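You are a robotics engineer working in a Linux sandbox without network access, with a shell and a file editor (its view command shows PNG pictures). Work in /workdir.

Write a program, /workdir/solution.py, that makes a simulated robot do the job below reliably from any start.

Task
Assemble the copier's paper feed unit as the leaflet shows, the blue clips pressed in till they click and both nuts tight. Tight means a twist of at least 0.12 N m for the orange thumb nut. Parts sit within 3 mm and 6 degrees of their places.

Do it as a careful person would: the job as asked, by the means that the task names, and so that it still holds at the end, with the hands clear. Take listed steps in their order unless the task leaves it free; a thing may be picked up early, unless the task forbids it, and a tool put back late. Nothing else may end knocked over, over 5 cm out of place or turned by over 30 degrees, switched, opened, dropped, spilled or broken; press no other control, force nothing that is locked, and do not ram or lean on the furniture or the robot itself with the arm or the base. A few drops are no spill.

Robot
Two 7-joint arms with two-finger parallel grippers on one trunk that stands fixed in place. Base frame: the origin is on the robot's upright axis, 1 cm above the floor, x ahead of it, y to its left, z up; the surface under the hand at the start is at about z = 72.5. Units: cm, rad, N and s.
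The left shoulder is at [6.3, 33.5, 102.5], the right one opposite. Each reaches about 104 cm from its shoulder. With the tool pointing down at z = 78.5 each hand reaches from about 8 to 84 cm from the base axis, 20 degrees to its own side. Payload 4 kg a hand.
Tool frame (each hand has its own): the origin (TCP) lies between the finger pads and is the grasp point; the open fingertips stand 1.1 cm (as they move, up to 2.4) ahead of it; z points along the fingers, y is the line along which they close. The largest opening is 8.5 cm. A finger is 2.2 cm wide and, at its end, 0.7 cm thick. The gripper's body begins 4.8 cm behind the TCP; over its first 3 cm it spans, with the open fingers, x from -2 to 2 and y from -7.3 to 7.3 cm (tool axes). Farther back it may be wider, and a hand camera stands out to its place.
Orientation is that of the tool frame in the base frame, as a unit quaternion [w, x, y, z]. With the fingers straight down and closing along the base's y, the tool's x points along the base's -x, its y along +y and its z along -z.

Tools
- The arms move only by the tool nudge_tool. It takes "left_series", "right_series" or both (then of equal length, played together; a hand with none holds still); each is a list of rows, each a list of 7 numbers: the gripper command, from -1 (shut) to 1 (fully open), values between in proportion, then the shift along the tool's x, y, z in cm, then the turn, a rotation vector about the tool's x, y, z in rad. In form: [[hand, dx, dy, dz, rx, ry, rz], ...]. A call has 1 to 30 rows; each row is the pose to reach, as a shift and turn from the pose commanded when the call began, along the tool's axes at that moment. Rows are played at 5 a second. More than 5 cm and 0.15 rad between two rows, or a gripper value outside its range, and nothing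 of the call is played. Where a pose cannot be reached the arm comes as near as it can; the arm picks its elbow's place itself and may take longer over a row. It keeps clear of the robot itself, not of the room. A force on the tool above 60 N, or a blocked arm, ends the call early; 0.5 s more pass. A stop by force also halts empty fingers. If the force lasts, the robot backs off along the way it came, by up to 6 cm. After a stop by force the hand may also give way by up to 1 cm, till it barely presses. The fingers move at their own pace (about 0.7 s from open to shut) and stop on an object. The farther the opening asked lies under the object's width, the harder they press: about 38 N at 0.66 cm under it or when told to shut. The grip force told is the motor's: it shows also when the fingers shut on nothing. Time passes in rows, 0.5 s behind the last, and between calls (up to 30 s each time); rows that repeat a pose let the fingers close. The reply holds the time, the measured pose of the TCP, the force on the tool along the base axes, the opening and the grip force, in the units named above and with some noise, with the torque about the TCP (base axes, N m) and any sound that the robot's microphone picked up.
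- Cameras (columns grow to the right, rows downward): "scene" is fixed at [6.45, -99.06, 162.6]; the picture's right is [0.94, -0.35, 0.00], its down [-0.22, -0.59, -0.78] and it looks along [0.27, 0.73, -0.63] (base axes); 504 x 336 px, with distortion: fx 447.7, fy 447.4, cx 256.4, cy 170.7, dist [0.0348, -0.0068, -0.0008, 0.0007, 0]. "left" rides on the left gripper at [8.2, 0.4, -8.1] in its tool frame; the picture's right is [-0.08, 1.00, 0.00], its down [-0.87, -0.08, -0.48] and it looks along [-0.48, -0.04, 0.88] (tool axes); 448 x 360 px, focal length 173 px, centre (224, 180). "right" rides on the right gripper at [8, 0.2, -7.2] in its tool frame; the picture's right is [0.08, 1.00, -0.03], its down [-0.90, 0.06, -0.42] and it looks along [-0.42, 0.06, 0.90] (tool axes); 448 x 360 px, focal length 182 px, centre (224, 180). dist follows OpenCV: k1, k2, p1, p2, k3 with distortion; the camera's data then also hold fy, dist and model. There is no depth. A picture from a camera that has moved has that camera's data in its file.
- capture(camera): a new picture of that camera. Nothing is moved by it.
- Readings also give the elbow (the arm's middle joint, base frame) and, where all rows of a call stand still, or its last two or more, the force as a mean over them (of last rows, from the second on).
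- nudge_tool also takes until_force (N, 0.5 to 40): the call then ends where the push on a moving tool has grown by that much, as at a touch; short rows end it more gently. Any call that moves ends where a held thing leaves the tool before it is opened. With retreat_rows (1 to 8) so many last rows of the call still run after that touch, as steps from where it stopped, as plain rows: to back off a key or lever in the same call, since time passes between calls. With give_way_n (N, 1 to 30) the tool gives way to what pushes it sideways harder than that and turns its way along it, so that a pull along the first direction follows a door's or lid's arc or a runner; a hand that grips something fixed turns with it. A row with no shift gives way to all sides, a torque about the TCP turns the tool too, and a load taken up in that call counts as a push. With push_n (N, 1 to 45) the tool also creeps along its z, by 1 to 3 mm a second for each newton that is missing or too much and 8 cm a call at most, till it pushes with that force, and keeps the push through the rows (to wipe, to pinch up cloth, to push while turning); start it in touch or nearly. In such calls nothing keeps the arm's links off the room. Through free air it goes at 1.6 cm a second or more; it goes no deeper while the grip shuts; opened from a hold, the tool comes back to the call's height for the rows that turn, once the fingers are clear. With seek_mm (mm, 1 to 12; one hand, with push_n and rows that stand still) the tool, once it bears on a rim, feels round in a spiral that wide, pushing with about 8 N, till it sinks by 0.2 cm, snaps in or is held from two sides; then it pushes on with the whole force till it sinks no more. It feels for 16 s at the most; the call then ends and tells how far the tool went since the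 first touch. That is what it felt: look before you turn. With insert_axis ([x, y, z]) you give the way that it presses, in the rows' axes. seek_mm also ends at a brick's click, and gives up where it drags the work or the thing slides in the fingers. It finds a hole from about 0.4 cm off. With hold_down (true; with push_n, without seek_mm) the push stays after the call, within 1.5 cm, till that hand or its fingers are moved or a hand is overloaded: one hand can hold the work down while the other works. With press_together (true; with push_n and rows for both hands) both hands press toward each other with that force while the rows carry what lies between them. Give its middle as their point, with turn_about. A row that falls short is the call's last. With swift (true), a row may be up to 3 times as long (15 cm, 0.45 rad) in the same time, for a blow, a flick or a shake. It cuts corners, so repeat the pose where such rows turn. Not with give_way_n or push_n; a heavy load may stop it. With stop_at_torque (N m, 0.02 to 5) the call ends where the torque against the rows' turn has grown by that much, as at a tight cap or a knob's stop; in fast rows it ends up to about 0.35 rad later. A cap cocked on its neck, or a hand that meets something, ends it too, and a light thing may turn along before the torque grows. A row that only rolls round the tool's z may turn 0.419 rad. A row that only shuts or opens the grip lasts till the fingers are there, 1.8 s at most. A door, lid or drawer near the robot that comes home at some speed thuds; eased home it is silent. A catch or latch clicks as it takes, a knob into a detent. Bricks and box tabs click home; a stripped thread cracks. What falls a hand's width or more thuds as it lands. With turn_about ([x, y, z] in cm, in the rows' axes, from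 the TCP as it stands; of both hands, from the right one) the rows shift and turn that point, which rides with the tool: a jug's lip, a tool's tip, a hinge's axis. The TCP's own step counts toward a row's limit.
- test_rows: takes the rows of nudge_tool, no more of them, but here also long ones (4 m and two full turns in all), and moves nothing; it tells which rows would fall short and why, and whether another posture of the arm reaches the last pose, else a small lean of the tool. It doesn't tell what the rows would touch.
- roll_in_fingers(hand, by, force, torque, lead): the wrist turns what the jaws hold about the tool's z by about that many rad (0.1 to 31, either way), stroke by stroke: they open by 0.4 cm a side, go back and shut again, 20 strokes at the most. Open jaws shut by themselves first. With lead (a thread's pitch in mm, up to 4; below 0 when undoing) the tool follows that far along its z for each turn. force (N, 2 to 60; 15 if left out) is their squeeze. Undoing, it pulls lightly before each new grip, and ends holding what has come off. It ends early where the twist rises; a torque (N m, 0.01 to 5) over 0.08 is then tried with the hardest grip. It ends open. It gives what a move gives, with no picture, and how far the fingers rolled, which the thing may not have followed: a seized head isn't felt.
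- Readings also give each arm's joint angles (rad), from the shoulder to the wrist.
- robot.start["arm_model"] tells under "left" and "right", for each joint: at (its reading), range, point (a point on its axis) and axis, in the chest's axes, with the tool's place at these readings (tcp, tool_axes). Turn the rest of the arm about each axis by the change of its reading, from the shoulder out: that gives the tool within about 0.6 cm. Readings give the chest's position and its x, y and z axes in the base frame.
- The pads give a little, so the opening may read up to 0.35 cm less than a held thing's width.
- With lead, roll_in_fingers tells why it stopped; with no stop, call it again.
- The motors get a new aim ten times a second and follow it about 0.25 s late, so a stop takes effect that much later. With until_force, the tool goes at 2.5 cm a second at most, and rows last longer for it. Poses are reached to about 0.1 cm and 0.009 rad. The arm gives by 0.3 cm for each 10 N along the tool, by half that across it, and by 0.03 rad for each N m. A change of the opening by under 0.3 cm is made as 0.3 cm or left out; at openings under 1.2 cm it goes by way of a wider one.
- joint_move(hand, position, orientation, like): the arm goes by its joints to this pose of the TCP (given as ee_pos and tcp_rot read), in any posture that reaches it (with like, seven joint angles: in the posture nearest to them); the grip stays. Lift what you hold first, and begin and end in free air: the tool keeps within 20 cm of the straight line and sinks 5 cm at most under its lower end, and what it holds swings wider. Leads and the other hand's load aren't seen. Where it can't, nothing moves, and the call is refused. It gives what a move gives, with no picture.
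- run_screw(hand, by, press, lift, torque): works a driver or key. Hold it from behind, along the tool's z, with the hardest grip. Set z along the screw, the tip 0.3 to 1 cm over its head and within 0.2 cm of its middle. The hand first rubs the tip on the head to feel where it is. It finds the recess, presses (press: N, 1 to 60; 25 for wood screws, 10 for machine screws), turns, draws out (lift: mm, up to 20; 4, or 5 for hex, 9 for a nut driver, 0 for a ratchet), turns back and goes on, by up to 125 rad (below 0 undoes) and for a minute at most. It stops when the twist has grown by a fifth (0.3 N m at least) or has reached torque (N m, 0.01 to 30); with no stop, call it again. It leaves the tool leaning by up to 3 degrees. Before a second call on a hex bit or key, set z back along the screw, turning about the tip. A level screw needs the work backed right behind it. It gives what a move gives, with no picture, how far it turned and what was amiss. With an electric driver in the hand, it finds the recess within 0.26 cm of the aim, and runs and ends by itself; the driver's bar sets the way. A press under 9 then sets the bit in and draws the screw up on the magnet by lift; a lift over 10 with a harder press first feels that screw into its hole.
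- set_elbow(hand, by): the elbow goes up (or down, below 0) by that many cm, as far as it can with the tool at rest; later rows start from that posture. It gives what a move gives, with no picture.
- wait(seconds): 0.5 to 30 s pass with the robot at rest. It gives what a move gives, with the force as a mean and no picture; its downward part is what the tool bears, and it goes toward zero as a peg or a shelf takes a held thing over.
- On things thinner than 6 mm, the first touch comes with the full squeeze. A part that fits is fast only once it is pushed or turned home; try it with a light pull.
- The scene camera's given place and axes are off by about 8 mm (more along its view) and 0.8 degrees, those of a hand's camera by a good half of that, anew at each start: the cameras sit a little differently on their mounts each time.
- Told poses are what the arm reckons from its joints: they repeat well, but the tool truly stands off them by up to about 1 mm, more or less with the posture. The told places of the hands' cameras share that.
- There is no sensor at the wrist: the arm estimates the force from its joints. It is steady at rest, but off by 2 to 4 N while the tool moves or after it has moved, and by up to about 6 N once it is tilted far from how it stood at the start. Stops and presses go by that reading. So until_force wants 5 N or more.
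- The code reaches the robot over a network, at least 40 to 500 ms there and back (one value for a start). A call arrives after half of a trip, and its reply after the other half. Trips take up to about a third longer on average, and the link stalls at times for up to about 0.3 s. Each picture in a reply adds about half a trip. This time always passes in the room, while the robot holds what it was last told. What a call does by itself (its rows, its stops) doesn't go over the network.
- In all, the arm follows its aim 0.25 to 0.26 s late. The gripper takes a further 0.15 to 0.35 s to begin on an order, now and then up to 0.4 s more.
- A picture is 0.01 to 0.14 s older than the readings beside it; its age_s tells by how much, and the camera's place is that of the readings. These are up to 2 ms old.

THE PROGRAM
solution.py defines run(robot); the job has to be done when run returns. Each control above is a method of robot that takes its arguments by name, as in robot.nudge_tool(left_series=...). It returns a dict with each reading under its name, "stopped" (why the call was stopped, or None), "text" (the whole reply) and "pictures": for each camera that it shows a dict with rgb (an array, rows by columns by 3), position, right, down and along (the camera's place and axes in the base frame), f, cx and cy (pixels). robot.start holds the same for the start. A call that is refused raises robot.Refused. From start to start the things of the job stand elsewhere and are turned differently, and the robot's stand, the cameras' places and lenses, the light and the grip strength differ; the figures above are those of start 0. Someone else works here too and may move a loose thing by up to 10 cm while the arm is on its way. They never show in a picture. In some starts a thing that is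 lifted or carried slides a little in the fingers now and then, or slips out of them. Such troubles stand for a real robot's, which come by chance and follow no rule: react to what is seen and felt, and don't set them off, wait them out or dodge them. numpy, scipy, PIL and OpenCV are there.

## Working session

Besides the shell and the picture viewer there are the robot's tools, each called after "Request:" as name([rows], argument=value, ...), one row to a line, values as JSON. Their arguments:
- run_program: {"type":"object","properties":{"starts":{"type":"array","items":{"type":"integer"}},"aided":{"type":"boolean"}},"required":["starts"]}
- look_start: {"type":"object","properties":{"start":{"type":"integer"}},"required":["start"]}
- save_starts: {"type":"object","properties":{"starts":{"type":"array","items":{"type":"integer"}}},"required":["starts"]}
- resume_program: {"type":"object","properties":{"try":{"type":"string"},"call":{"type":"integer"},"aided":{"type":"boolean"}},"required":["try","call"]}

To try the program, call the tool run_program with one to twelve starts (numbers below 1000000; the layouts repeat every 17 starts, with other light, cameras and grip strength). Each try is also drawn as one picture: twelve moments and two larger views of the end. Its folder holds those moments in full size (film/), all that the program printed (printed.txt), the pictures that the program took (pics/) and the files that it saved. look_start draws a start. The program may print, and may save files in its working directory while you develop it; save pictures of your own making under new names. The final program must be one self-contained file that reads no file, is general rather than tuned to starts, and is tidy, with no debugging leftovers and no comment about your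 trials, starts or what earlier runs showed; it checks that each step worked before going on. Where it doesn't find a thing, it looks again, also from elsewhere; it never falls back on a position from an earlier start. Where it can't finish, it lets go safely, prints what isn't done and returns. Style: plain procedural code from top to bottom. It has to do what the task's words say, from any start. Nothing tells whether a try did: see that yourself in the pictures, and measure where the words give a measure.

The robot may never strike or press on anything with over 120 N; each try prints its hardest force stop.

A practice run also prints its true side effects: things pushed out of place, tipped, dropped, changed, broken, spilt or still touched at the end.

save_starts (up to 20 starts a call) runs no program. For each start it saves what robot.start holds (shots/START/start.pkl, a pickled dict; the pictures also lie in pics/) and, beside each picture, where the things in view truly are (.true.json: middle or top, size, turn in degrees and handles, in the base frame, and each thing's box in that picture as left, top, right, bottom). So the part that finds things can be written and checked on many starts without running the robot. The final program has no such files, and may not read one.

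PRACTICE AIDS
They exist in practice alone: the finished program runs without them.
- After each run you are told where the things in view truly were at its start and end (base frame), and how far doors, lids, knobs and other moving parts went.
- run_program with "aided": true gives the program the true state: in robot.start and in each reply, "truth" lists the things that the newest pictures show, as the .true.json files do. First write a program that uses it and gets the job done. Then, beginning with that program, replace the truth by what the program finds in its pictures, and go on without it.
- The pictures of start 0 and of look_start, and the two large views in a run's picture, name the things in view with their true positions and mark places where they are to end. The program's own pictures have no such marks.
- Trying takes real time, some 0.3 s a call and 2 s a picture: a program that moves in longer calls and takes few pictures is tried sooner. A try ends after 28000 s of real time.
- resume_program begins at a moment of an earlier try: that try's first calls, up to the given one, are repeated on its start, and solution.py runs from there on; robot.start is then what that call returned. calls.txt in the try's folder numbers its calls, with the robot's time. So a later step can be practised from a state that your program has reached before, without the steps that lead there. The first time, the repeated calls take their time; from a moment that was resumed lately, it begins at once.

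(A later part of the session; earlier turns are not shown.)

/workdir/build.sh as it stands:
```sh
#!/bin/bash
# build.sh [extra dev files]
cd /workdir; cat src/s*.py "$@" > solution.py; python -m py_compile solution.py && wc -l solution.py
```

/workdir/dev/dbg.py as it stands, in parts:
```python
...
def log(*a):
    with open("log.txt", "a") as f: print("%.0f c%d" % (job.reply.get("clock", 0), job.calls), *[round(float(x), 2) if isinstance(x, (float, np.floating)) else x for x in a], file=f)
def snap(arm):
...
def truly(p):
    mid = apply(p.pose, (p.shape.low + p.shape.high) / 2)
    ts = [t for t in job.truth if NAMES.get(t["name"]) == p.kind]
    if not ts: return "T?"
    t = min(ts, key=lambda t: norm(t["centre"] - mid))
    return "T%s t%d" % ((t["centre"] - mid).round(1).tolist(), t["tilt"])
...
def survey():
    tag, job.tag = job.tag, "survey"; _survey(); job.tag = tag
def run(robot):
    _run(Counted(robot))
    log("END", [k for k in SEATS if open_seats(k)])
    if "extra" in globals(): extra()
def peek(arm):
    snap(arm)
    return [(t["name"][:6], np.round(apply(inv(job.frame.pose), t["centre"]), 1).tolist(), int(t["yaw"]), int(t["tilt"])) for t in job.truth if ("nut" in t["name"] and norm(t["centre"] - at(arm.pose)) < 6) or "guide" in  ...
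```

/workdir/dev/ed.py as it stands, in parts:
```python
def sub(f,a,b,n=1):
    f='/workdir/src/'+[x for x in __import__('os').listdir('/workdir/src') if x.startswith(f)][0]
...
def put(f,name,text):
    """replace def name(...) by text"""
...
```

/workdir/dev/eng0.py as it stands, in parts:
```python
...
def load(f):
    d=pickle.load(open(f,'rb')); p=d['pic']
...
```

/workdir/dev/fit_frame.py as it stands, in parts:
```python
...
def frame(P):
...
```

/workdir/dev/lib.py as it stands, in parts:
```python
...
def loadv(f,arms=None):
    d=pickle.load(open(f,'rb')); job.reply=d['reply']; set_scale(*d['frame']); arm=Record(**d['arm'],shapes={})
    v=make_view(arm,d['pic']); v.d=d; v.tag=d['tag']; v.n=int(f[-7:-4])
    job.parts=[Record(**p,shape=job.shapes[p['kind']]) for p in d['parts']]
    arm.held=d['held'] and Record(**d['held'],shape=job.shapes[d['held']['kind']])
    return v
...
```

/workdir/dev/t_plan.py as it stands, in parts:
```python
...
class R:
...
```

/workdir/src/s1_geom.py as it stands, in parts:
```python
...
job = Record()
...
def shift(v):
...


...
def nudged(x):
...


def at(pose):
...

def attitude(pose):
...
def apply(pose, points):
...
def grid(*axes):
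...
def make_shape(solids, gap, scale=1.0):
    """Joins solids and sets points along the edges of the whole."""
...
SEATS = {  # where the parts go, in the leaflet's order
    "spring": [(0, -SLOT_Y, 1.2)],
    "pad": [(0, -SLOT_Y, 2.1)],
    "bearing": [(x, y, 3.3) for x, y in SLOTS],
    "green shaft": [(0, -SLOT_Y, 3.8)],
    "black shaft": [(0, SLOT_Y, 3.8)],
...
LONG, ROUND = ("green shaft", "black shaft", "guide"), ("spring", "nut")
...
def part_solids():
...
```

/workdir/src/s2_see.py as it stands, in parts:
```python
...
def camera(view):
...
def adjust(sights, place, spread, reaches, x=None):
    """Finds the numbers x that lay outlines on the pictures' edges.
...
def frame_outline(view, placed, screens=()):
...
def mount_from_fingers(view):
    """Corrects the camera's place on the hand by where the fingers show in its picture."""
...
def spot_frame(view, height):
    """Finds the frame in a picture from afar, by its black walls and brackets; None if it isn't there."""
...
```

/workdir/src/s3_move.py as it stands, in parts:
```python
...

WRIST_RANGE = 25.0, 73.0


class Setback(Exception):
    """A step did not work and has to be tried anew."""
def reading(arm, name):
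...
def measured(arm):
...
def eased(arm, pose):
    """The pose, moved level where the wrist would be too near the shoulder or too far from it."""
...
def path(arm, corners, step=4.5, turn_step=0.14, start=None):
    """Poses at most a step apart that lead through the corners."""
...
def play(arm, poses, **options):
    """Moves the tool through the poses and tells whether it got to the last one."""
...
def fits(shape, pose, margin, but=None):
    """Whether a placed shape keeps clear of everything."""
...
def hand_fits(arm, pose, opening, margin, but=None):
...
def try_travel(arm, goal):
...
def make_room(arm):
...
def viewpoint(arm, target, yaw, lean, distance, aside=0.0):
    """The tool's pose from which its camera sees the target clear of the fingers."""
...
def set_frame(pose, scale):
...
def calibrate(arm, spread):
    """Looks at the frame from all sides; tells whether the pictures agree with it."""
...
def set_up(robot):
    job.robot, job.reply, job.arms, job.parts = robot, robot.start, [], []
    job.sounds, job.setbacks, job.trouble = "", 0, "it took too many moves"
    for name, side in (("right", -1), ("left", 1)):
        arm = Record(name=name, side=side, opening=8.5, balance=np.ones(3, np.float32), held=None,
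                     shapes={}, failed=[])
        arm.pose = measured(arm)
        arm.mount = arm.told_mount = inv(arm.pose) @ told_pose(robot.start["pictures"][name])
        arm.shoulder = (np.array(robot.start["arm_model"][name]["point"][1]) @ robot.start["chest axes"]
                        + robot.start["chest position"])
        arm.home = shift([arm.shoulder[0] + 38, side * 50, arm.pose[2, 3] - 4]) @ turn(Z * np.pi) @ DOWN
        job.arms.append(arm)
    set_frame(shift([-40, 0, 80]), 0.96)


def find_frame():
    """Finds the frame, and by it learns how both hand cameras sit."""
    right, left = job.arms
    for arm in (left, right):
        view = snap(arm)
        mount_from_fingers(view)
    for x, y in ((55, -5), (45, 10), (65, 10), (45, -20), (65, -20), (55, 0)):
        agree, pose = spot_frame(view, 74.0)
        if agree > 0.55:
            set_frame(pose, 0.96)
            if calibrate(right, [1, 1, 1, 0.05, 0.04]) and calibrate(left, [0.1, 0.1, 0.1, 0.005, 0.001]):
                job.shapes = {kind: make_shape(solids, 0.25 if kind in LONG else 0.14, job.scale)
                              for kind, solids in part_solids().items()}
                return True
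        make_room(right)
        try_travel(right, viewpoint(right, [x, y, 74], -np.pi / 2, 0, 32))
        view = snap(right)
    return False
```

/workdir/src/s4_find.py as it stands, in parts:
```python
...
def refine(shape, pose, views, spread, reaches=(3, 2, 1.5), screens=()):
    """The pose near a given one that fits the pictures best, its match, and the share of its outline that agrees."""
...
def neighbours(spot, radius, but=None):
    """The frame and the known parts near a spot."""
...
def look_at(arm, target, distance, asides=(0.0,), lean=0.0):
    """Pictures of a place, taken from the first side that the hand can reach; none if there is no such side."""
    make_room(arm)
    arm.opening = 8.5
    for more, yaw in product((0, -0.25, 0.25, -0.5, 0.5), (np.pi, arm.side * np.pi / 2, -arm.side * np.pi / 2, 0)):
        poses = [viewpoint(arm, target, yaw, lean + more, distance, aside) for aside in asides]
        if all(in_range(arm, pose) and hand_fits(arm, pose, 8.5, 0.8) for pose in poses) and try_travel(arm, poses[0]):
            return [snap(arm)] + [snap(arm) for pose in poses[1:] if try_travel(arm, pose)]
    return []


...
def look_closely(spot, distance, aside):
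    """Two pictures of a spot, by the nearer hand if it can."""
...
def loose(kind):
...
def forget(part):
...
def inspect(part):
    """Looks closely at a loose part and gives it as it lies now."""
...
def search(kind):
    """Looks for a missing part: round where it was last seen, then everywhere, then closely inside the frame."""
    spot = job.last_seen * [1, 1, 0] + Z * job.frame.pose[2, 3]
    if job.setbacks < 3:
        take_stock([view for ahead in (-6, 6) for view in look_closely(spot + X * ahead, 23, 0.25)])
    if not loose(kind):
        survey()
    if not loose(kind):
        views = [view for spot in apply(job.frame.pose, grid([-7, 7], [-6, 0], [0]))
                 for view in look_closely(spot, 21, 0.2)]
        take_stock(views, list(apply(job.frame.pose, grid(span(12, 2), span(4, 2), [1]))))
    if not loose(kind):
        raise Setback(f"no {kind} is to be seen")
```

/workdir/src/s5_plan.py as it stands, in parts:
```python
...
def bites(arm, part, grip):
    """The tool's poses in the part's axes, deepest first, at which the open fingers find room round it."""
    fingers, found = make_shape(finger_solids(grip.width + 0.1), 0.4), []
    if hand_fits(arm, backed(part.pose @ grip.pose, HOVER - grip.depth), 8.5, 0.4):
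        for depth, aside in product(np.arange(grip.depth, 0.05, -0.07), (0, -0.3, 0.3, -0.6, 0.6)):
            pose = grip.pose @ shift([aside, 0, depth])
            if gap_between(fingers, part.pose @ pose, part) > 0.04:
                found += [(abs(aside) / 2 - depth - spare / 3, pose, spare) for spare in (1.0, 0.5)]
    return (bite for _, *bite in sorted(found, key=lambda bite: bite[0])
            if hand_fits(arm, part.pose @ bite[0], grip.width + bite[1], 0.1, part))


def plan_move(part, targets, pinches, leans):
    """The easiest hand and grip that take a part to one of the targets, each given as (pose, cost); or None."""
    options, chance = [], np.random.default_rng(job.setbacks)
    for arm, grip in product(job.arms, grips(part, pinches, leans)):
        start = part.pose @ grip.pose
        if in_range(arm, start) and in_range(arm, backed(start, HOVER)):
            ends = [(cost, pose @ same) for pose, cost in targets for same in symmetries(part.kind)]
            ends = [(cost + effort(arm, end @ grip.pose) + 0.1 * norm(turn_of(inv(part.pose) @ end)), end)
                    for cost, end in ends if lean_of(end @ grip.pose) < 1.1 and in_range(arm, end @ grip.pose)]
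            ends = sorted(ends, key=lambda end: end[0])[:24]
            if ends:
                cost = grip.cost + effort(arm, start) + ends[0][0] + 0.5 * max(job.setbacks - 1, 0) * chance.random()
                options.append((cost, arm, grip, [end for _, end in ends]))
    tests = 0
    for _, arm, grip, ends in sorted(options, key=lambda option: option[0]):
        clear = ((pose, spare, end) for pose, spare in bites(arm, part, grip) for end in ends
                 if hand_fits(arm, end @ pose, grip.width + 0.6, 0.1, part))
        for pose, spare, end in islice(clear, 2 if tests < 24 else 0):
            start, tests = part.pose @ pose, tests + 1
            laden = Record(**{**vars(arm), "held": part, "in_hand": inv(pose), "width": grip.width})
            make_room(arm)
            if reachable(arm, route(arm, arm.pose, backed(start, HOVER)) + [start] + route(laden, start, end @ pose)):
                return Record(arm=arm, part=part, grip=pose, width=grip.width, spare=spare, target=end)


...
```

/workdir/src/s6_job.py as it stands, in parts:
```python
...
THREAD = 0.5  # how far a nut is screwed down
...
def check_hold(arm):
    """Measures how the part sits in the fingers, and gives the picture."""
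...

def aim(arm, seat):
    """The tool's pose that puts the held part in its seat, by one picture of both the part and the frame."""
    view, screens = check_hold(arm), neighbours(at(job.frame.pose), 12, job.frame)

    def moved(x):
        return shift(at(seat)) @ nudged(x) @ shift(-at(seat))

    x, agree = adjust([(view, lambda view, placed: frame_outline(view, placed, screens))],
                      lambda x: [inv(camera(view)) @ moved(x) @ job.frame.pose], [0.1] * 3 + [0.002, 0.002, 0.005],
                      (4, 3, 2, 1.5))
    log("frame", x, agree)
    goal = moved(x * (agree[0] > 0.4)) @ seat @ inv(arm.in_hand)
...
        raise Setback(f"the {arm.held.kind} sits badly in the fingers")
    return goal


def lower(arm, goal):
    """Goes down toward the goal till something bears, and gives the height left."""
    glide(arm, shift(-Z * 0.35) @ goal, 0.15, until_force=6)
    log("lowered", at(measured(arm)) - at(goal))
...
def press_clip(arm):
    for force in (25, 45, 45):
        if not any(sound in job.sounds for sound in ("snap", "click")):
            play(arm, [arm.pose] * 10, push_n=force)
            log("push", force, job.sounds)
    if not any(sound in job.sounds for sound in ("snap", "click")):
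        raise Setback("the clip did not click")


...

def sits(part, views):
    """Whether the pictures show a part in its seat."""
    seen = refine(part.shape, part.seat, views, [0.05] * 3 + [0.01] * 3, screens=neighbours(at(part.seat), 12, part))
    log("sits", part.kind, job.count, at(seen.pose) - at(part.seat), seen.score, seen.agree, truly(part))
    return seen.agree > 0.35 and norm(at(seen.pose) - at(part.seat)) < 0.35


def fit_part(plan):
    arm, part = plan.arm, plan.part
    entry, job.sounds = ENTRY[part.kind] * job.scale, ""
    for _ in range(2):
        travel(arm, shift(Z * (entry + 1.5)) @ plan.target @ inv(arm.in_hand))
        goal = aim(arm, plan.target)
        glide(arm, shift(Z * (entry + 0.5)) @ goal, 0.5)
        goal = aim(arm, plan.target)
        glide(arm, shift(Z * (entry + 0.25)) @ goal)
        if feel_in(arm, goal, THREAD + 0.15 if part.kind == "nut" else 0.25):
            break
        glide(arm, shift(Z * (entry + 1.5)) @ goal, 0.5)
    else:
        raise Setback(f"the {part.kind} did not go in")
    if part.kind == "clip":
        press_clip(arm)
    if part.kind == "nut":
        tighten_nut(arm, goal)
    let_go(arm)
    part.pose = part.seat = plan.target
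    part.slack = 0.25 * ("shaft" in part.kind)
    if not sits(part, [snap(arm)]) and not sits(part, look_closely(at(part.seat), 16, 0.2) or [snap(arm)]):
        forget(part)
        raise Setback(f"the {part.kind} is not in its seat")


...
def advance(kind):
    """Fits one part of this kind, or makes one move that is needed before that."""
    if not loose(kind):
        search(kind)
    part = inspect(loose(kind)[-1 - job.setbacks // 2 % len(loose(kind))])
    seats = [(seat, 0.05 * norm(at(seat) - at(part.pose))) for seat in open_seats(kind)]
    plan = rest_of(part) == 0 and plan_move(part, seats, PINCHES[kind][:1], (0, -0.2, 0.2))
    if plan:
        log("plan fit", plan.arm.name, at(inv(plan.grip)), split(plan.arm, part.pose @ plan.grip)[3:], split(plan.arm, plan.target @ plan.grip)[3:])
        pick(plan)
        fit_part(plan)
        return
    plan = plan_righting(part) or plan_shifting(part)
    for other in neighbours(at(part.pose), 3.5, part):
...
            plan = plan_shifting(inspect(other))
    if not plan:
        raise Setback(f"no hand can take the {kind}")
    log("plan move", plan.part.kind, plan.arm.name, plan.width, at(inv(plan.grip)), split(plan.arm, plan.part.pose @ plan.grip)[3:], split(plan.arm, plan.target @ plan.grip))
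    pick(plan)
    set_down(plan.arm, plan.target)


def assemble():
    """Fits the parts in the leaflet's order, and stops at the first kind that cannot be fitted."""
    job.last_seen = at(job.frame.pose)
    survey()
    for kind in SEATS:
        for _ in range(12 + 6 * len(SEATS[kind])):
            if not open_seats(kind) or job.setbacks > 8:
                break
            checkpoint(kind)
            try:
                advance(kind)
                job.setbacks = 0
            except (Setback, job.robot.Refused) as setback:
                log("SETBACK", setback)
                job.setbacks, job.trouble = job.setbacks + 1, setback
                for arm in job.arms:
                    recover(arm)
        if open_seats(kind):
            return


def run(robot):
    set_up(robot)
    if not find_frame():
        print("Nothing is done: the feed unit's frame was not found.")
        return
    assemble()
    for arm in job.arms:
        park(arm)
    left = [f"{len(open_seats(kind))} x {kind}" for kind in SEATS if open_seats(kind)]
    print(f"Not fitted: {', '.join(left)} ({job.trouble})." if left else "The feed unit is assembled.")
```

```bash
cd /workdir/runs && tail -5 013_start0/log.txt | cut -c1-170; tail -5 013_start0/moves.txt | cut -c1-170; for s in 2 13 17 22; do echo "--- $s"; awk '/== nut/{f=1} f' 013_start$s/log.txt | grep -E "lowered|ring|roll|stroke|TORQUE|SETBACK" | cut -c1-330 | sed "s/  */ /g; s/the twist at the wrist rose to the torque asked for/TIGHT/"; done
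```

```text
99 c103 == spring cpu 40
138 c110 inspect spring 36 ([-5.33, -8.96, 0.53], 0, 0, 3.4, 0.78, 'T[0.1, 0.0, 0.1] t0')
138 c111 plan fit left [ 0.    -0.     2.062] [ 0.     0.    -0.    -5.247] [ 0.     0.    -0.    -4.606]
148 c115 grip 1.27 1.28 32.6
150 c117 SETBACK the spring slipped
114 146.5 l nudge 5 {'until_force': 8} [-5.36 -9.01  2.49] F [1.4, -0.7, -0.2] w 1.77 0.0 
115 148.0 l nudge 2  [-5.36 -9.    2.52] F [1.4, -0.6, 0.0] w 1.27 32.6 
116 149.0 l nudge 2  [-5.32 -8.96  4.02] F [0.7, -0.3, 0.3] w 1.27 32.1 
117 150.5 l nudge 7  [-2.06 -4.95  5.99] F [0.6, 0.3, -0.3] w 0.29 0.0 {'stopped': 'stopped in row 5 (left hand): the held thing left the tool; the commanded pose is now 
118 154.8 l nudge 14  [-50.92  -1.95  22.87] F [1.4, 0.3, 0.4] w 0.29 0.1 
--- 2
202 c168 lowered [-0.014 0.013 0.532]
264 c170 roll 14.49 [-0.004 -0.087 0.352] None None [('paper ', [0.1, 0.1, 6.0], 90, 0), ('orange', [6.8, 0.0, 6.8], 175, 0)]
325 c173 roll 27.05 [-0.014 -0.007 0.142] None None [('paper ', [0.1, 0.1, 6.0], 90, 0), ('orange', [6.8, 0.0, 6.6], 168, 0)]
390 c176 roll 37.16 [-0.024 -0.057 0.102] TIGHT None [('paper ', [0.1, 0.1, 6.0], 90, 0), ('orange', [6.8, 0.0, 6.5], -59, 0)]
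414 c198 lowered [-0.004 0.005 0.478]
473 c200 roll 13.96 [-0.014 0.045 0.338] None None [('paper ', [0.1, 0.1, 6.0], 90, 0), ('orange', [-6.6, 0.0, 6.8], -1, 0)]
547 c203 roll 29.67 [0.006 0.015 0.158] None None [('paper ', [0.1, 0.1, 6.0], 90, 0), ('orange', [-6.6, 0.0, 6.6], 179, 0)]
600 c206 roll 37.19 [-0.004 -0.005 0.088] TIGHT None [('paper ', [0.1, 0.1, 6.0], 90, 0), ('orange', [-6.6, 0.0, 6.5], 82, 0)]
616 c232 TORQUE 0.00/[81] -0.09/[81] 0.25/[80] 0.19/[80] 0.34/[79] 0.37/[77] 0.24/[75] 0.21/[73] 0.19/[71] 0.25/[63] 0.24/[56] 0.40/[52] [('paper ', [0.1, 0.1, 6.0], 90, 0), ('orange', [-6.6, 0.0, 6.5], 52, 0)]
624 c236 END ['pad', 'bearing', 'green shaft', 'black shaft', 'clip']
--- 13
214 c151 lowered [-0.014 0.007 0.368]
273 c153 roll 13.96 [-0.064 -0.053 0.268] None None [('paper ', [-0.0, 0.0, 5.6], -97, 0), ('orange', [6.3, -0.0, 6.4], 81, 0)]
348 c156 roll 29.67 [-0.084 -0.013 0.098] None None [('paper ', [-0.0, 0.0, 5.6], -97, 0), ('orange', [6.3, -0.0, 6.2], -100, 0)]
384 c159 roll 32.83 [-0.024 -0.033 0.128] TIGHT None [('paper ', [-0.0, 0.0, 5.6], -96, 0), ('orange', [6.3, -0.0, 6.1], 74, 0)]
411 c181 lowered [ 0.039 -0.008 0.385]
442 c183 roll 3.14 [0.109 0.012 0.375] TIGHT None [('paper ', [0.1, 0.0, 5.6], -96, 0), ('orange', [-6.3, -0.1, 6.5], -110, 0)]
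460 c209 TORQUE -0.07/[-110] -0.09/[-111] -0.15/[-111] -0.11/[-112] -0.06/[-112] -0.12/[-114] -0.17/[-117] 0.04/[-119] -0.11/[-122] -0.07/[-130] -0.25/[-138] -0.17/[-146] [('paper ', [0.1, 0.0, 5.6], -96, 0), ('orange', [-6.3, -0.1, 6.5], -146, 0)]
469 c213 END ['pad', 'bearing', 'green shaft', 'black shaft', 'clip']
--- 17
221 c167 lowered [ 0.028 -0.019 0.604]
224 c170 stroke 0.45 False [-0.08 -0.39 0.15] [0.6 0.7 2.3] 19.0 [('paper ', [0.0, 0.1, 5.9], -84, 0), ('orange', [6.6, -0.0, 6.9], 170, 0)]
242 c195 TORQUE 0.17/[170] 0.26/[169] 0.20/[168] 0.20/[167] 0.23/[167] 0.27/[165] 0.17/[162] 0.12/[160] 0.17/[158] 0.05/[150] 0.15/[141] 0.29/[133] [('paper ', [0.0, 0.1, 5.9], -84, 0), ('orange', [6.6, -0.0, 6.9], 133, 0)]
274 c218 lowered [0.036 0.005 0.781]
277 c219 ring 0.06 [0.046 0.015 0.581] [-1.2 -1.4 -0.1]
279 c221 lowered [-0.024 -0.005 0.451]
282 c224 stroke 0.25 False [-0.06 0.13 0.06] [ 0.1 0.1 -2. ] 19.6 [('paper ', [0.0, 0.1, 5.9], -84, 0), ('orange', [-6.5, -0.0, 6.9], 30, 0)]
299 c249 TORQUE 0.03/[30] 0.07/[29] 0.03/[28] -0.02/[28] -0.03/[27] 0.01/[25] 0.04/[23] 0.08/[21] -0.05/[18] 0.10/[10] -0.10/[2] 0.07/[-6] [('paper ', [0.0, 0.1, 5.9], -84, 0), ('orange', [-6.5, -0.0, 6.9], -6, 0)]
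308 c253 END ['pad', 'bearing', 'green shaft', 'black shaft', 'clip']
--- 22
208 c167 lowered [0.002 0.005 0.371]
211 c170 stroke 0.22 True [ 0.14 -0.1 0.12] [ 0.6 0.9 -1.8] 20.8 [('paper ', [-0.4, 0.1, 5.8], 92, 0), ('orange', [6.1, -0.0, 6.7], -18, 0)]
219 c175 stroke 0.85 False [-0.13 0.01 0.06] [ 0.6 -0.3 0. ] 18.8 [('paper ', [-0.5, -0.0, 5.8], 92, 0), ('orange', [6.1, -0.0, 6.7], -54, 0)]
233 c200 TORQUE 0.07/[-54] 0.09/[-54] 0.09/[-55] 0.08/[-55] 0.06/[-56] 0.03/[-58] 0.04/[-60] -0.04/[-63] 0.03/[-65] -0.12/[-73] -0.10/[-81] 0.07/[-89] [('paper ', [-0.5, -0.0, 5.8], 92, 0), ('orange', [6.1, -0.0, 6.7], -89, 0)]
259 c222 lowered [-0.054 -0.011 0.353]
261 c225 stroke 0.59 True [ 0.03 -0.14 0.14] [-0.6 0.8 -1.4] 20.7 [('paper ', [-0.4, -0.0, 5.8], 92, 0), ('orange', [-7.0, -0.0, 6.7], 164, 0)]
270 c230 stroke 1.85 False [ 0.03 -0.17 0.14] [ 0. -0.3 0.9] 18.4 [('paper ', [-0.5, -0.0, 5.8], 92, 0), ('orange', [-7.0, -0.0, 6.7], 92, 0)]
284 c255 TORQUE 0.13/[92] 0.10/[92] 0.08/[91] -0.01/[90] 0.00/[90] 0.06/[88] -0.07/[85] -0.08/[83] -0.04/[81] 0.09/[73] -0.02/[64] 0.05/[57] [('paper ', [-0.5, -0.0, 5.8], 92, 0), ('orange', [-7.0, -0.0, 6.7], 57, 0)]
292 c259 END ['pad', 'bearing', 'green shaft', 'black shaft', 'clip']
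```

```bash
cd /workdir/dev && grep -E " frame | hover " ../runs/013_start22/log.txt | cut -c1-90; python - <<'E'
from lib import *
for d in glob.glob('../runs/01[23]_start*'):
    last=None;o=[]
    for f in sorted(glob.glob(d+'/v*.pkl')):
        D=pickle.load(open(f,'rb')); t=[t for t in D['truth'] if 'board' in t['name']]
        if t and (last is None or norm(np.array(t[0]['centre'])-last)>0.15): last=np.array(t[0]['centre']); o.append((f[-7:-4],D['tag'],t[0]['centre']))
    print(d,o)
last=None
for f in sorted(glob.glob('../runs/013_start22/v*.pkl')):
    D=pickle.load(open(f,'rb')); t=[t for t in D['truth'] if 'pad' in t['name'] and 'cork' in t['name']]
    if t and t[0]['centre']!=last: last=t[0]['centre']; print(f[-7:-4],D['reply']['clock'],last)
E
```

```text
143 c118 frame [-0.007 -0.007  0.024 -0.     0.     0.001] [0.987]
144 c120 frame [0.012 0.004 0.029 0.    0.    0.   ] [0.964]
160 c134 hover 42 [ 0.074 -0.101 -0.   ] 0.82 0.85
174 c140 frame [-0.006  0.512  0.002 -0.    -0.    -0.   ] [0.994]
175 c142 frame [ 0.012  0.514 -0.     0.    -0.    -0.   ] [0.989]
195 c157 hover 48 [-0.027  0.061  0.   ] 0.8 1.19
204 c163 frame [ 0.01   0.279  0.029  0.002 -0.001  0.   ] [0.412]
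205 c165 frame [ 0.015  0.486 -0.038  0.002 -0.    -0.   ] [0.981]
244 c212 hover 69 [-0.011  0.001 -0.   ] 0.97 1.13
253 c218 frame [ 0.001  0.395 -0.03   0.001  0.001 -0.002] [0.898]
255 c220 frame [-0.009  0.419 -0.015  0.001  0.001 -0.002] [0.893]
../runs/013_start22 [('017', 'survey', [44.7, 10.9, 75.7]), ('046', 'nut', [44.7, 11.4, 75.7])]
../runs/012_start2 [('017', 'survey', [48.5, -0.2, 74.9])]
../runs/012_start13 [('011', 'survey', [66.3, -1.1, 75.8])]
../runs/012_start0 [('001', '', [50.1, -0.6, 74.3]), ('149', 'nut', [51.9, -1.8, 74.3]), ('159', 'nut', [51.9, -1.4, 74.3])]
../runs/012_start5 [('004', '', [44.7, 10.9, 75.7])]
../runs/012_start8 [('017', 'survey', [48.1, -2.3, 75.1]), ('166', 'nut', [49.9, -2.7, 75.1]), ('238', 'survey', [50.0, -3.0, 75.1])]
../runs/013_start2 [('017', 'survey', [48.5, -0.2, 74.9])]
../runs/013_start25 [('005', '', [48.1, -2.3, 75.1])]
../runs/012_start16 [('017', 'survey', [42.7, -1.7, 74.4]), ('217', 'nut', [43.5, -3.3, 74.4]), ('222', 'nut', [44.9, -3.2, 74.4])]
../runs/013_start13 [('011', 'survey', [66.3, -1.1, 75.8])]
../runs/013_start0 [('001', '', [50.1, -0.6, 74.3])]
../runs/013_start17 [('017', 'survey', [50.1, -0.6, 74.3])]
001 0.0 [35.7, 6.8, 75.6]
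040 154.3 [35.7, 7.2, 75.6]
```

```bash
cd /workdir/dev && awk '$1>=119 && $1<=132' ../runs/013_start22/moves.txt | cut -c1-150; sed -n '/== spring/,/== guide/p' ../runs/013_start22/log.txt | tail -5 | cut -c1-150; python - <<'E'
from lib import *
for n in range(37,42):
    D=pickle.load(open('../runs/013_start22/v%03d.pkl'%n,'rb')); print(n,D['reply']['clock'],D['arm']['name'],[(t['name'][:7],t['centre']) for t in D['truth']][:4])
for n in (148,149):
    D=pickle.load(open('../runs/012_start0/v%03d.pkl'%n,'rb')); print(n,D['reply']['clock'],D['arm']['name'],[(t['name'][:7],t['centre']) for t in D['truth']][:4])
E
```

```text
119 143.8 l nudge 2  [-0.03 -2.36  4.54] F [-0.9, 0.6, 0.8] w 1.28 35.5 
121 144.8 l nudge 1  [-0.03 -2.33  4.33] F [-0.4, 0.6, 2.1] w 1.28 35.2 
122 147.4 l nudge 10 {'until_force': 6} [ 0.03 -2.31  3.11] F [-1.0, 1.4, 6.1] w 1.28 35.0 
123 149.3 l nudge 2  [ 0.02 -2.32  3.11] F [-0.3, 1.1, 1.1] w 1.83 0.1 
124 151.1 l nudge 6  [-0.   -2.32  7.95] F [-1.6, 0.5, -1.5] w 1.83 0.0 
127 154.3 l nudge 11  [-17.64  -3.66   8.84] F [0.0, -0.5, 0.0] w 8.53 0.0 
130 155.9 l nudge 3  [-27.31  -3.27   8.81] F [-0.8, -1.4, -0.2] w 8.53 0.0 
144 c120 hold 38 ([-0.01, -0.0, -0.0], 0.0, 0.4, 0.44) ([-0.0, 0.0, 0.75], -0.01, 1.6, 0.53)  T[-0.0, 0.0, 0.2] t0
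144 c120 frame [0.012 0.004 0.029 0.    0.    0.   ] [0.964]
147 c122 lowered [-0.008 -0.05  -0.177]
151 c125 sits spring 39 [ 0.019 -0.03  -0.025] 1.71 0.8 T[-0.0, 0.0, 0.1] t0
151 c125 == guide cpu 41
37 142.6 left [('pad spr', [43.7, 10.9, 78.1]), ('cork se', [35.7, 6.8, 75.6]), ('white b', [55.1, 19.1, 75.4]), ('white b', [31.8, 3.6, 75.4])]
38 143.8 left [('pad spr', [43.8, 10.9, 77.1]), ('cork se', [35.7, 6.8, 75.6]), ('white b', [55.1, 19.1, 75.4]), ('white b', [31.8, 3.6, 75.4])]
39 151.1 left [('pad spr', [43.8, 10.9, 75.7]), ('cork se', [35.7, 6.8, 75.6]), ('white b', [55.1, 19.1, 75.4]), ('white b', [31.8, 3.6, 75.4])]
40 154.3 left [('pad spr', [43.8, 11.4, 75.7]), ('cork se', [35.7, 7.2, 75.6]), ('white b', [55.1, 19.6, 75.4]), ('white b', [31.7, 4.1, 75.4])]
41 155.9 left [('pad spr', [43.8, 11.4, 75.7]), ('cork se', [35.7, 7.2, 75.6]), ('white b', [55.1, 19.6, 75.4]), ('white b', [31.7, 4.1, 75.4])]
148 839.1 right [('cork se', [49.2, -0.6, 75.1]), ('white b', [54.8, -9.3, 76.3]), ('white b', [48.2, 8.5, 76.3]), ('white b', [52.8, 9.0, 76.3])]
149 959.1 right [('cork se', [51.1, -2.0, 75.1]), ('white b', [57.0, -10.4, 76.3]), ('white b', [49.8, 7.1, 76.3]), ('white b', [54.3, 7.8, 76.3])]
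```

```bash
cd /workdir
cd dev && python - <<'E'
from ed import *
put('s3','route','''
def detour(start, goal):
    """Points, if any are needed, that lead a carried part round the frame rather than over it."""
    def cost(points):
        way = apply(inv(job.frame.pose), [at(start), *points, at(goal)])[:, :2]
        over = (abs(np.linspace(way[:-1], way[1:], 40)) < [10.5, 7]).all(2).mean(0)
        return norm(way[1:] - way[:-1], axis=1) @ (1 + 6 * over) + 3 * len(points)

    ring = apply(job.frame.pose, grid([-13, 0, 13], [-9, 9], [0]))
    return min((points for count in range(3) for points in product(ring, repeat=count)), key=cost)


def route(arm, start, goal):
    """The corners of the way to a pose: up, across as low as is clear, and down."""
    by = detour(start, goal) if arm.held and arm.held.kind not in LONG else ()
    now = reading(arm, "gripper_width")
    openings = [arm.width] if arm.held else np.linspace(arm.opening, now, int(abs(now - arm.opening) / 3 + 1.9))
    for level in job.frame.pose[2, 3] + np.array([6, 8, 10, 12, 14, 18, 22]):
        corners = [eased(arm, shift(Z * max(0, level - pose[2, 3])) @ pose)
                   for pose in (start, *(shift(point) @ attitude(goal) for point in by), goal)]
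        if all(hand_fits(arm, pose, opening, 0.7)
               and (not arm.held or fits(arm.held.shape, pose @ arm.in_hand, 0.7, arm.held))
               for pose in path(arm, corners[1:], 2, start=corners[0]) for opening in openings):
            break
    return corners[int(level <= start[2, 3]):len(corners) - int(level <= goal[2, 3])] + [goal]
''')
put('s3','find_frame','''
def find_frame():
    """Finds the frame, and by it learns how both hand cameras sit. The known parts move along with it."""
    (right, left), before = job.arms, job.frame.pose
    for x, y in ((55, -5), (45, 10), (65, 10), (45, -20), (65, -20), (55, 0)):
        agree, pose = spot_frame(snap(right), TABLE)
        if agree > 0.55:
            set_frame(pose, job.scale)
            if calibrate(right, [1, 1, 1, 0.05, 0.04]) and calibrate(left, [0.1, 0.1, 0.1, 0.005, 0.001]):
                break
        make_room(right)
        try_travel(right, viewpoint(right, [x, y, TABLE], -np.pi / 2, 0, 32))
    else:
        set_frame(before, job.scale)
        raise Setback("the frame is not to be seen")
    job.shapes = {kind: make_shape(solids, 0.25 if kind in LONG else 0.14, job.scale)
                  for kind, solids in part_solids().items()}
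    for part in job.parts:
        part.pose = job.frame.pose @ inv(before) @ part.pose
    job.frame_known, job.last_seen = True, at(job.frame.pose)
''')
sub('s3','WRIST_RANGE = 25.0, 73.0','WRIST_RANGE = 25.0, 73.0\nTABLE = 74.0  # a first guess at the height of the work')
sub('s3','''        job.arms.append(arm)
''','''        job.arms.append(arm)
        mount_from_fingers(snap(arm))
''')
sub('s3','''    job.sounds, job.setbacks, job.trouble = "", 0, "it took too many moves"''','''    job.sounds, job.setbacks, job.trouble, job.frame_known = "", 0, "it took too many moves", False''')
sub('s3','''    make_room(arm)
    views = []
''','''    make_room(arm)
    arm.opening, views = 8.5, []
''')
# seats are now places in the frame's axes
sub('s5','target=end)','target=end)')
put('s6','aim','''
def aim(arm, seat):
    """The tool's pose that puts the held part in its seat, by one picture of both the part and the frame."""
    view, screens = check_hold(arm), neighbours(at(job.frame.pose), 12, job.frame)

    def moved(x):
        return shift(at(seat)) @ nudged(x) @ shift(-at(seat))

    x, agree = adjust([(view, lambda view, placed: frame_outline(view, placed, screens))],
                      lambda x: [inv(camera(view)) @ moved(x) @ job.frame.pose], [0.1] * 3 + [0.002, 0.002, 0.005],
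                      (6, 4, 3, 2, 1.5))
    log("frame", x, agree)
    if agree[0] < 0.35 or norm(x[:3]) > 0.35:
        job.frame_known = False
        raise Setback("the frame has moved")
    goal = moved(x) @ seat @ inv(arm.in_hand)
    if not hand_fits(arm, goal, arm.width, -0.2):
        raise Setback(f"the {arm.held.kind} sits badly in the fingers")
    return goal
''')
put('s6','sits','''
def sits(part, views):
    """Whether the pictures show a part where it was put."""
    seen = refine(part.shape, part.pose, views, [0.05] * 3 + [0.01] * 3, screens=neighbours(at(part.pose), 12, part))
    log("sits", part.kind, job.count, at(seen.pose) - at(part.pose), seen.score, seen.agree, truly(part))
    return seen.agree > 0.35 and norm(at(seen.pose) - at(part.pose)) < 0.3
''')
sub('s6','''    part.pose = part.seat = plan.target
    part.slack = 0.25 * ("shaft" in part.kind)
    if not sits(part, [snap(arm)]) and not sits(part, look_closely(at(part.seat), 16, 0.2) or [snap(arm)]):
        forget(part)
        raise Setback(f"the {part.kind} is not in its seat")
''','''    part.pose, part.slack = goal @ arm.in_hand, 0.25 * ("shaft" in part.kind)
    if not sits(part, [snap(arm)]) and not sits(part, look_closely(at(part.pose), 16, 0.2) or [snap(arm)]):
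        forget(part)
        raise Setback(f"the {part.kind} is not in its seat")
    part.pose, part.seat = plan.target, min(SEATS[part.kind], key=lambda seat: norm(at(seat_pose(seat) - plan.target)))
''')
put('s6','open_seats','''
def seat_pose(seat):
    return job.frame.pose @ shift(job.scale * np.array(seat))


def open_seats(kind):
    return [seat_pose(seat) for seat in SEATS[kind] if all(part.seat != seat for part in job.parts)]
''')
sub('s6','''    job.last_seen = at(job.frame.pose)
    survey()
''','')
sub('s6','''    if not loose(kind):
        search(kind)
    part = inspect(''','''    if not job.frame_known:
        find_frame()
        survey()
    if not loose(kind):
        search(kind)
    part = inspect(''')
sub('s6','''    if not find_frame():
        print("Nothing is done: the feed unit's frame was not found.")
        return
''','')
sub('s6','for force in (25, 45, 45)','for force in (38, 45, 45)')
E
cat > x6.py <<'E'
def tighten_nut(arm, goal):
    rolled = 0.0
    steps = [0.3, 0.3, 0.4, 0.4] if len(open_seats("nut")) == 2 else [0.3, 0.5, 0.7, 1.0, 1.5]
    for _ in range(14):
        job.reply = job.robot.roll_in_fingers(hand=arm.name, by=31 if rolled < 45 else 4, torque=steps[0], lead=0.8)
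        now = job.reply["fingers rolled"]; rolled += now
        arm.pose, arm.opening = measured(arm), arm.width + 0.8
        log("roll", steps[0], now, rolled, at(measured(arm)) - at(goal), job.reply["stopped"], job.reply.get("heard"), peek(arm))
        if job.reply["stopped"] or rolled > 45:
            if rolled > 28: steps.pop(0)
            if not steps: return
        play(arm, [shift(at(goal) + Z * max(THREAD - rolled * 0.08 / (2 * np.pi), 0.1)) @ attitude(arm.pose)])
E
cd ..; ./build.sh dev/dbg.py dev/x6.py; grep -n "\.seat" src/*.py | cut -c1-170; grep -h " frame " runs/012*/log.txt | awk '{print $NF}' | tr -d '[]' | sort -n | head -40 | tr '\n' ' '; cd dev; timeout 300 python t_plan.py ../runs/012_start16
```

```text
1485 solution.py
src/s4_find.py:162:        if thing is job.frame or thing.seat is None or thing.kind == kind:
src/s4_find.py:218:    job.parts = [part for part in job.parts if part.seat is not None]
src/s4_find.py:236:    return [part for part in job.parts if part.kind == kind and part.seat is None]
src/s6_job.py:149:    part.pose, part.seat = plan.target, min(SEATS[part.kind], key=lambda seat: norm(at(seat_pose(seat) - plan.target)))
src/s6_job.py:188:    return [seat_pose(seat) for seat in SEATS[kind] if all(part.seat != seat for part in job.parts)]
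src/s6_job.py:208:        if not plan and other is not job.frame and other.seat is None and other.kind not in LONG:
0. 0. 0. 0. 0.009 0.011 0.019 0.02 0.02 0.02 0.028 0.028 0.065 0.067 0.085 0.091 0.118 0.118 0.137 0.167 0.195 0.254 0.72 0.72 0.742 0.743 0.752 0.753 0.759 0.772 0.775 0.785 0.817 0.82 0.828 0.834 0.835 0.839 0.84 0.84 stock green shaft [13.2, 10.6, 9.1] 0
stock black shaft [13.6, -4.9, -11.2] 0
stock guide [29.5, 14.4, 1.3] 0
stock clip [4.4, 4.6, 3.3, 3.5, 4.2, 2.3] 0
stock nut [3.6, 3.2, 1.4, 0.9] 0
stock pad [10.3, 2.4, 8.9] 0
stock bearing [7.6, 8.6, 6.5, 6.3, 0.0, -4.7] 0
stock spring [3.3, 0.2, -0.4] 0
../runs/012_start16 15 29.408217430114746Traceback (most recent call last):
  File "/workdir/dev/t_plan.py", line 11, in <module>
    plan=rest_of(p)==0 and plan_move(p,[(s,0) for s in open_seats(p.kind)],PINCHES[p.kind][:1],[0,-.2,.2]); how='direct' if plan else 'regrasp'
                           ~~~~~~~~~^^^^^^^^^^^^^^^^^^^^^^^^^^^^^^^^^^^^^^^^^^^^^^^^^^^^^^^^^^^^^^^^^^^^^^
  File "/workdir/src/s5_plan.py", line 76, in plan_move
    ends = [(cost + effort(arm, end @ grip.pose) + 0.1 * norm(turn_of(inv(part.pose) @ end)), end)
                    ~~~~~~^^^^^^^^^^^^^^^^^^^^^^
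  File "/workdir/src/s5_plan.py", line 52, in effort
    failures = sum(norm(at(pose) - at(other)) < 8 and np.trace(inv(pose) @ other) > 3.6 for other in arm.failed)
                                                                                                     ^^^^^^^^^^
AttributeError: 'types.SimpleNamespace' object has no attribute 'failed'
```

```bash
cd /workdir/dev && python - <<'E'
from ed import *
sub('s6','agree[0] < 0.35','agree[0] < 0.5')
sub('s3','''    set_frame(shift([-40, 0, 80]), 0.96)
''','')
sub('s3','''    for name, side in (("right", -1), ("left", 1)):''','''    set_frame(shift([-40, 0, 80]), 0.96)
    for name, side in (("right", -1), ("left", 1)):''')
E
sed -i "s/arm=Record(\*\*d\['arm'\],shapes={})/arm=Record(**{'failed':[],**d['arm']},shapes={})/" lib.py; timeout 300 python t_plan.py ../runs/012_start16 | grep -v stock; cd ..; ./build.sh dev/dbg.py dev/x6.py
```

```text
../runs/012_start16 15 29.04552173614502
  green shaft e0.09 s13.2 0 direct ('left', 2.52, [-0.39, -0.0, 1.63], '0.00 0.00') 0.3s
  black shaft e0.14 s13.6 0 direct ('right', 0.78, [0.98, 0.0, 1.76], '0.00 0.00') 0.2s
  guide e0.10 s29.5 0 direct ('left', 0.37, [0.0, 0.0, 2.37], '0.00 0.00') 0.2s
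  clip e0.03 s4.6 1 regrasp ('left', 2.93, [-0.23, 0.0, 2.02], '0.00 0.00') 1.2s
  clip e0.04 s4.4 1 regrasp ('right', 1.72, [0.15, 0.0, 3.02], '0.90 0.78') 0.4s
  clip e0.05 s3.5 1 regrasp ('left', 1.72, [-1.23, -0.0, 1.88], '0.00 0.00') 0.8s
  clip e0.09 s3.3 1 regrasp ('right', 1.72, [1.19, 0.0, 1.89], '0.25 0.25') 0.5s
  nut e0.17 s3.6 0 direct ('right', 1.93, [-0.0, -0.0, 2.24], '0.00 0.00') 0.6s
  nut e0.08 s3.2 0 direct ('right', 1.93, [0.06, -0.0, 2.37], '0.20 0.20') 0.4s
  pad e0.07 s10.3 0 direct ('right', 1.76, [-0.0, 0.0, 2.0], '0.00 0.00') 0.1s
  bearing e0.09 s8.6 0 direct ('left', 1.47, [0.3, -0.0, 2.06], '0.00 0.00') 0.1s
  bearing e0.04 s7.6 0 direct ('left', 1.47, [-0.0, 0.0, 2.06], '0.00 0.00') 0.2s
  bearing e0.09 s6.5 0 direct ('right', 1.47, [-0.0, 0.0, 2.06], '0.00 0.00') 0.2s
  bearing e0.07 s6.3 0 direct ('right', 1.47, [-0.0, 0.0, 2.06], '0.00 0.00') 0.2s
  spring e0.09 s3.3 0 direct ('left', 1.29, [0.0, -0.0, 2.06], '0.00 0.00') 0.4s
1485 solution.py
```

```bash
cd /workdir/dev && python - <<'E'
from ed import *
sub('s6','PINCHES[kind][:1], (0, -0.2, 0.2))','PINCHES[kind][:1], [0] + [-0.2, 0.2] * (kind != "nut"))')
sub('s5','''        for depth, aside in product(np.arange(grip.depth, 0.05, -0.07), (0, -0.3, 0.3, -0.6, 0.6)):''','''        asides = [0] + [-0.3, 0.3, -0.6, 0.6] * (part.kind not in ROUND)
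        for depth, aside in product(np.arange(grip.depth, 0.05, -0.07), asides):''')
E
cd ..; ./build.sh dev/dbg.py dev/x6.py
```

```text
1486 solution.py
```

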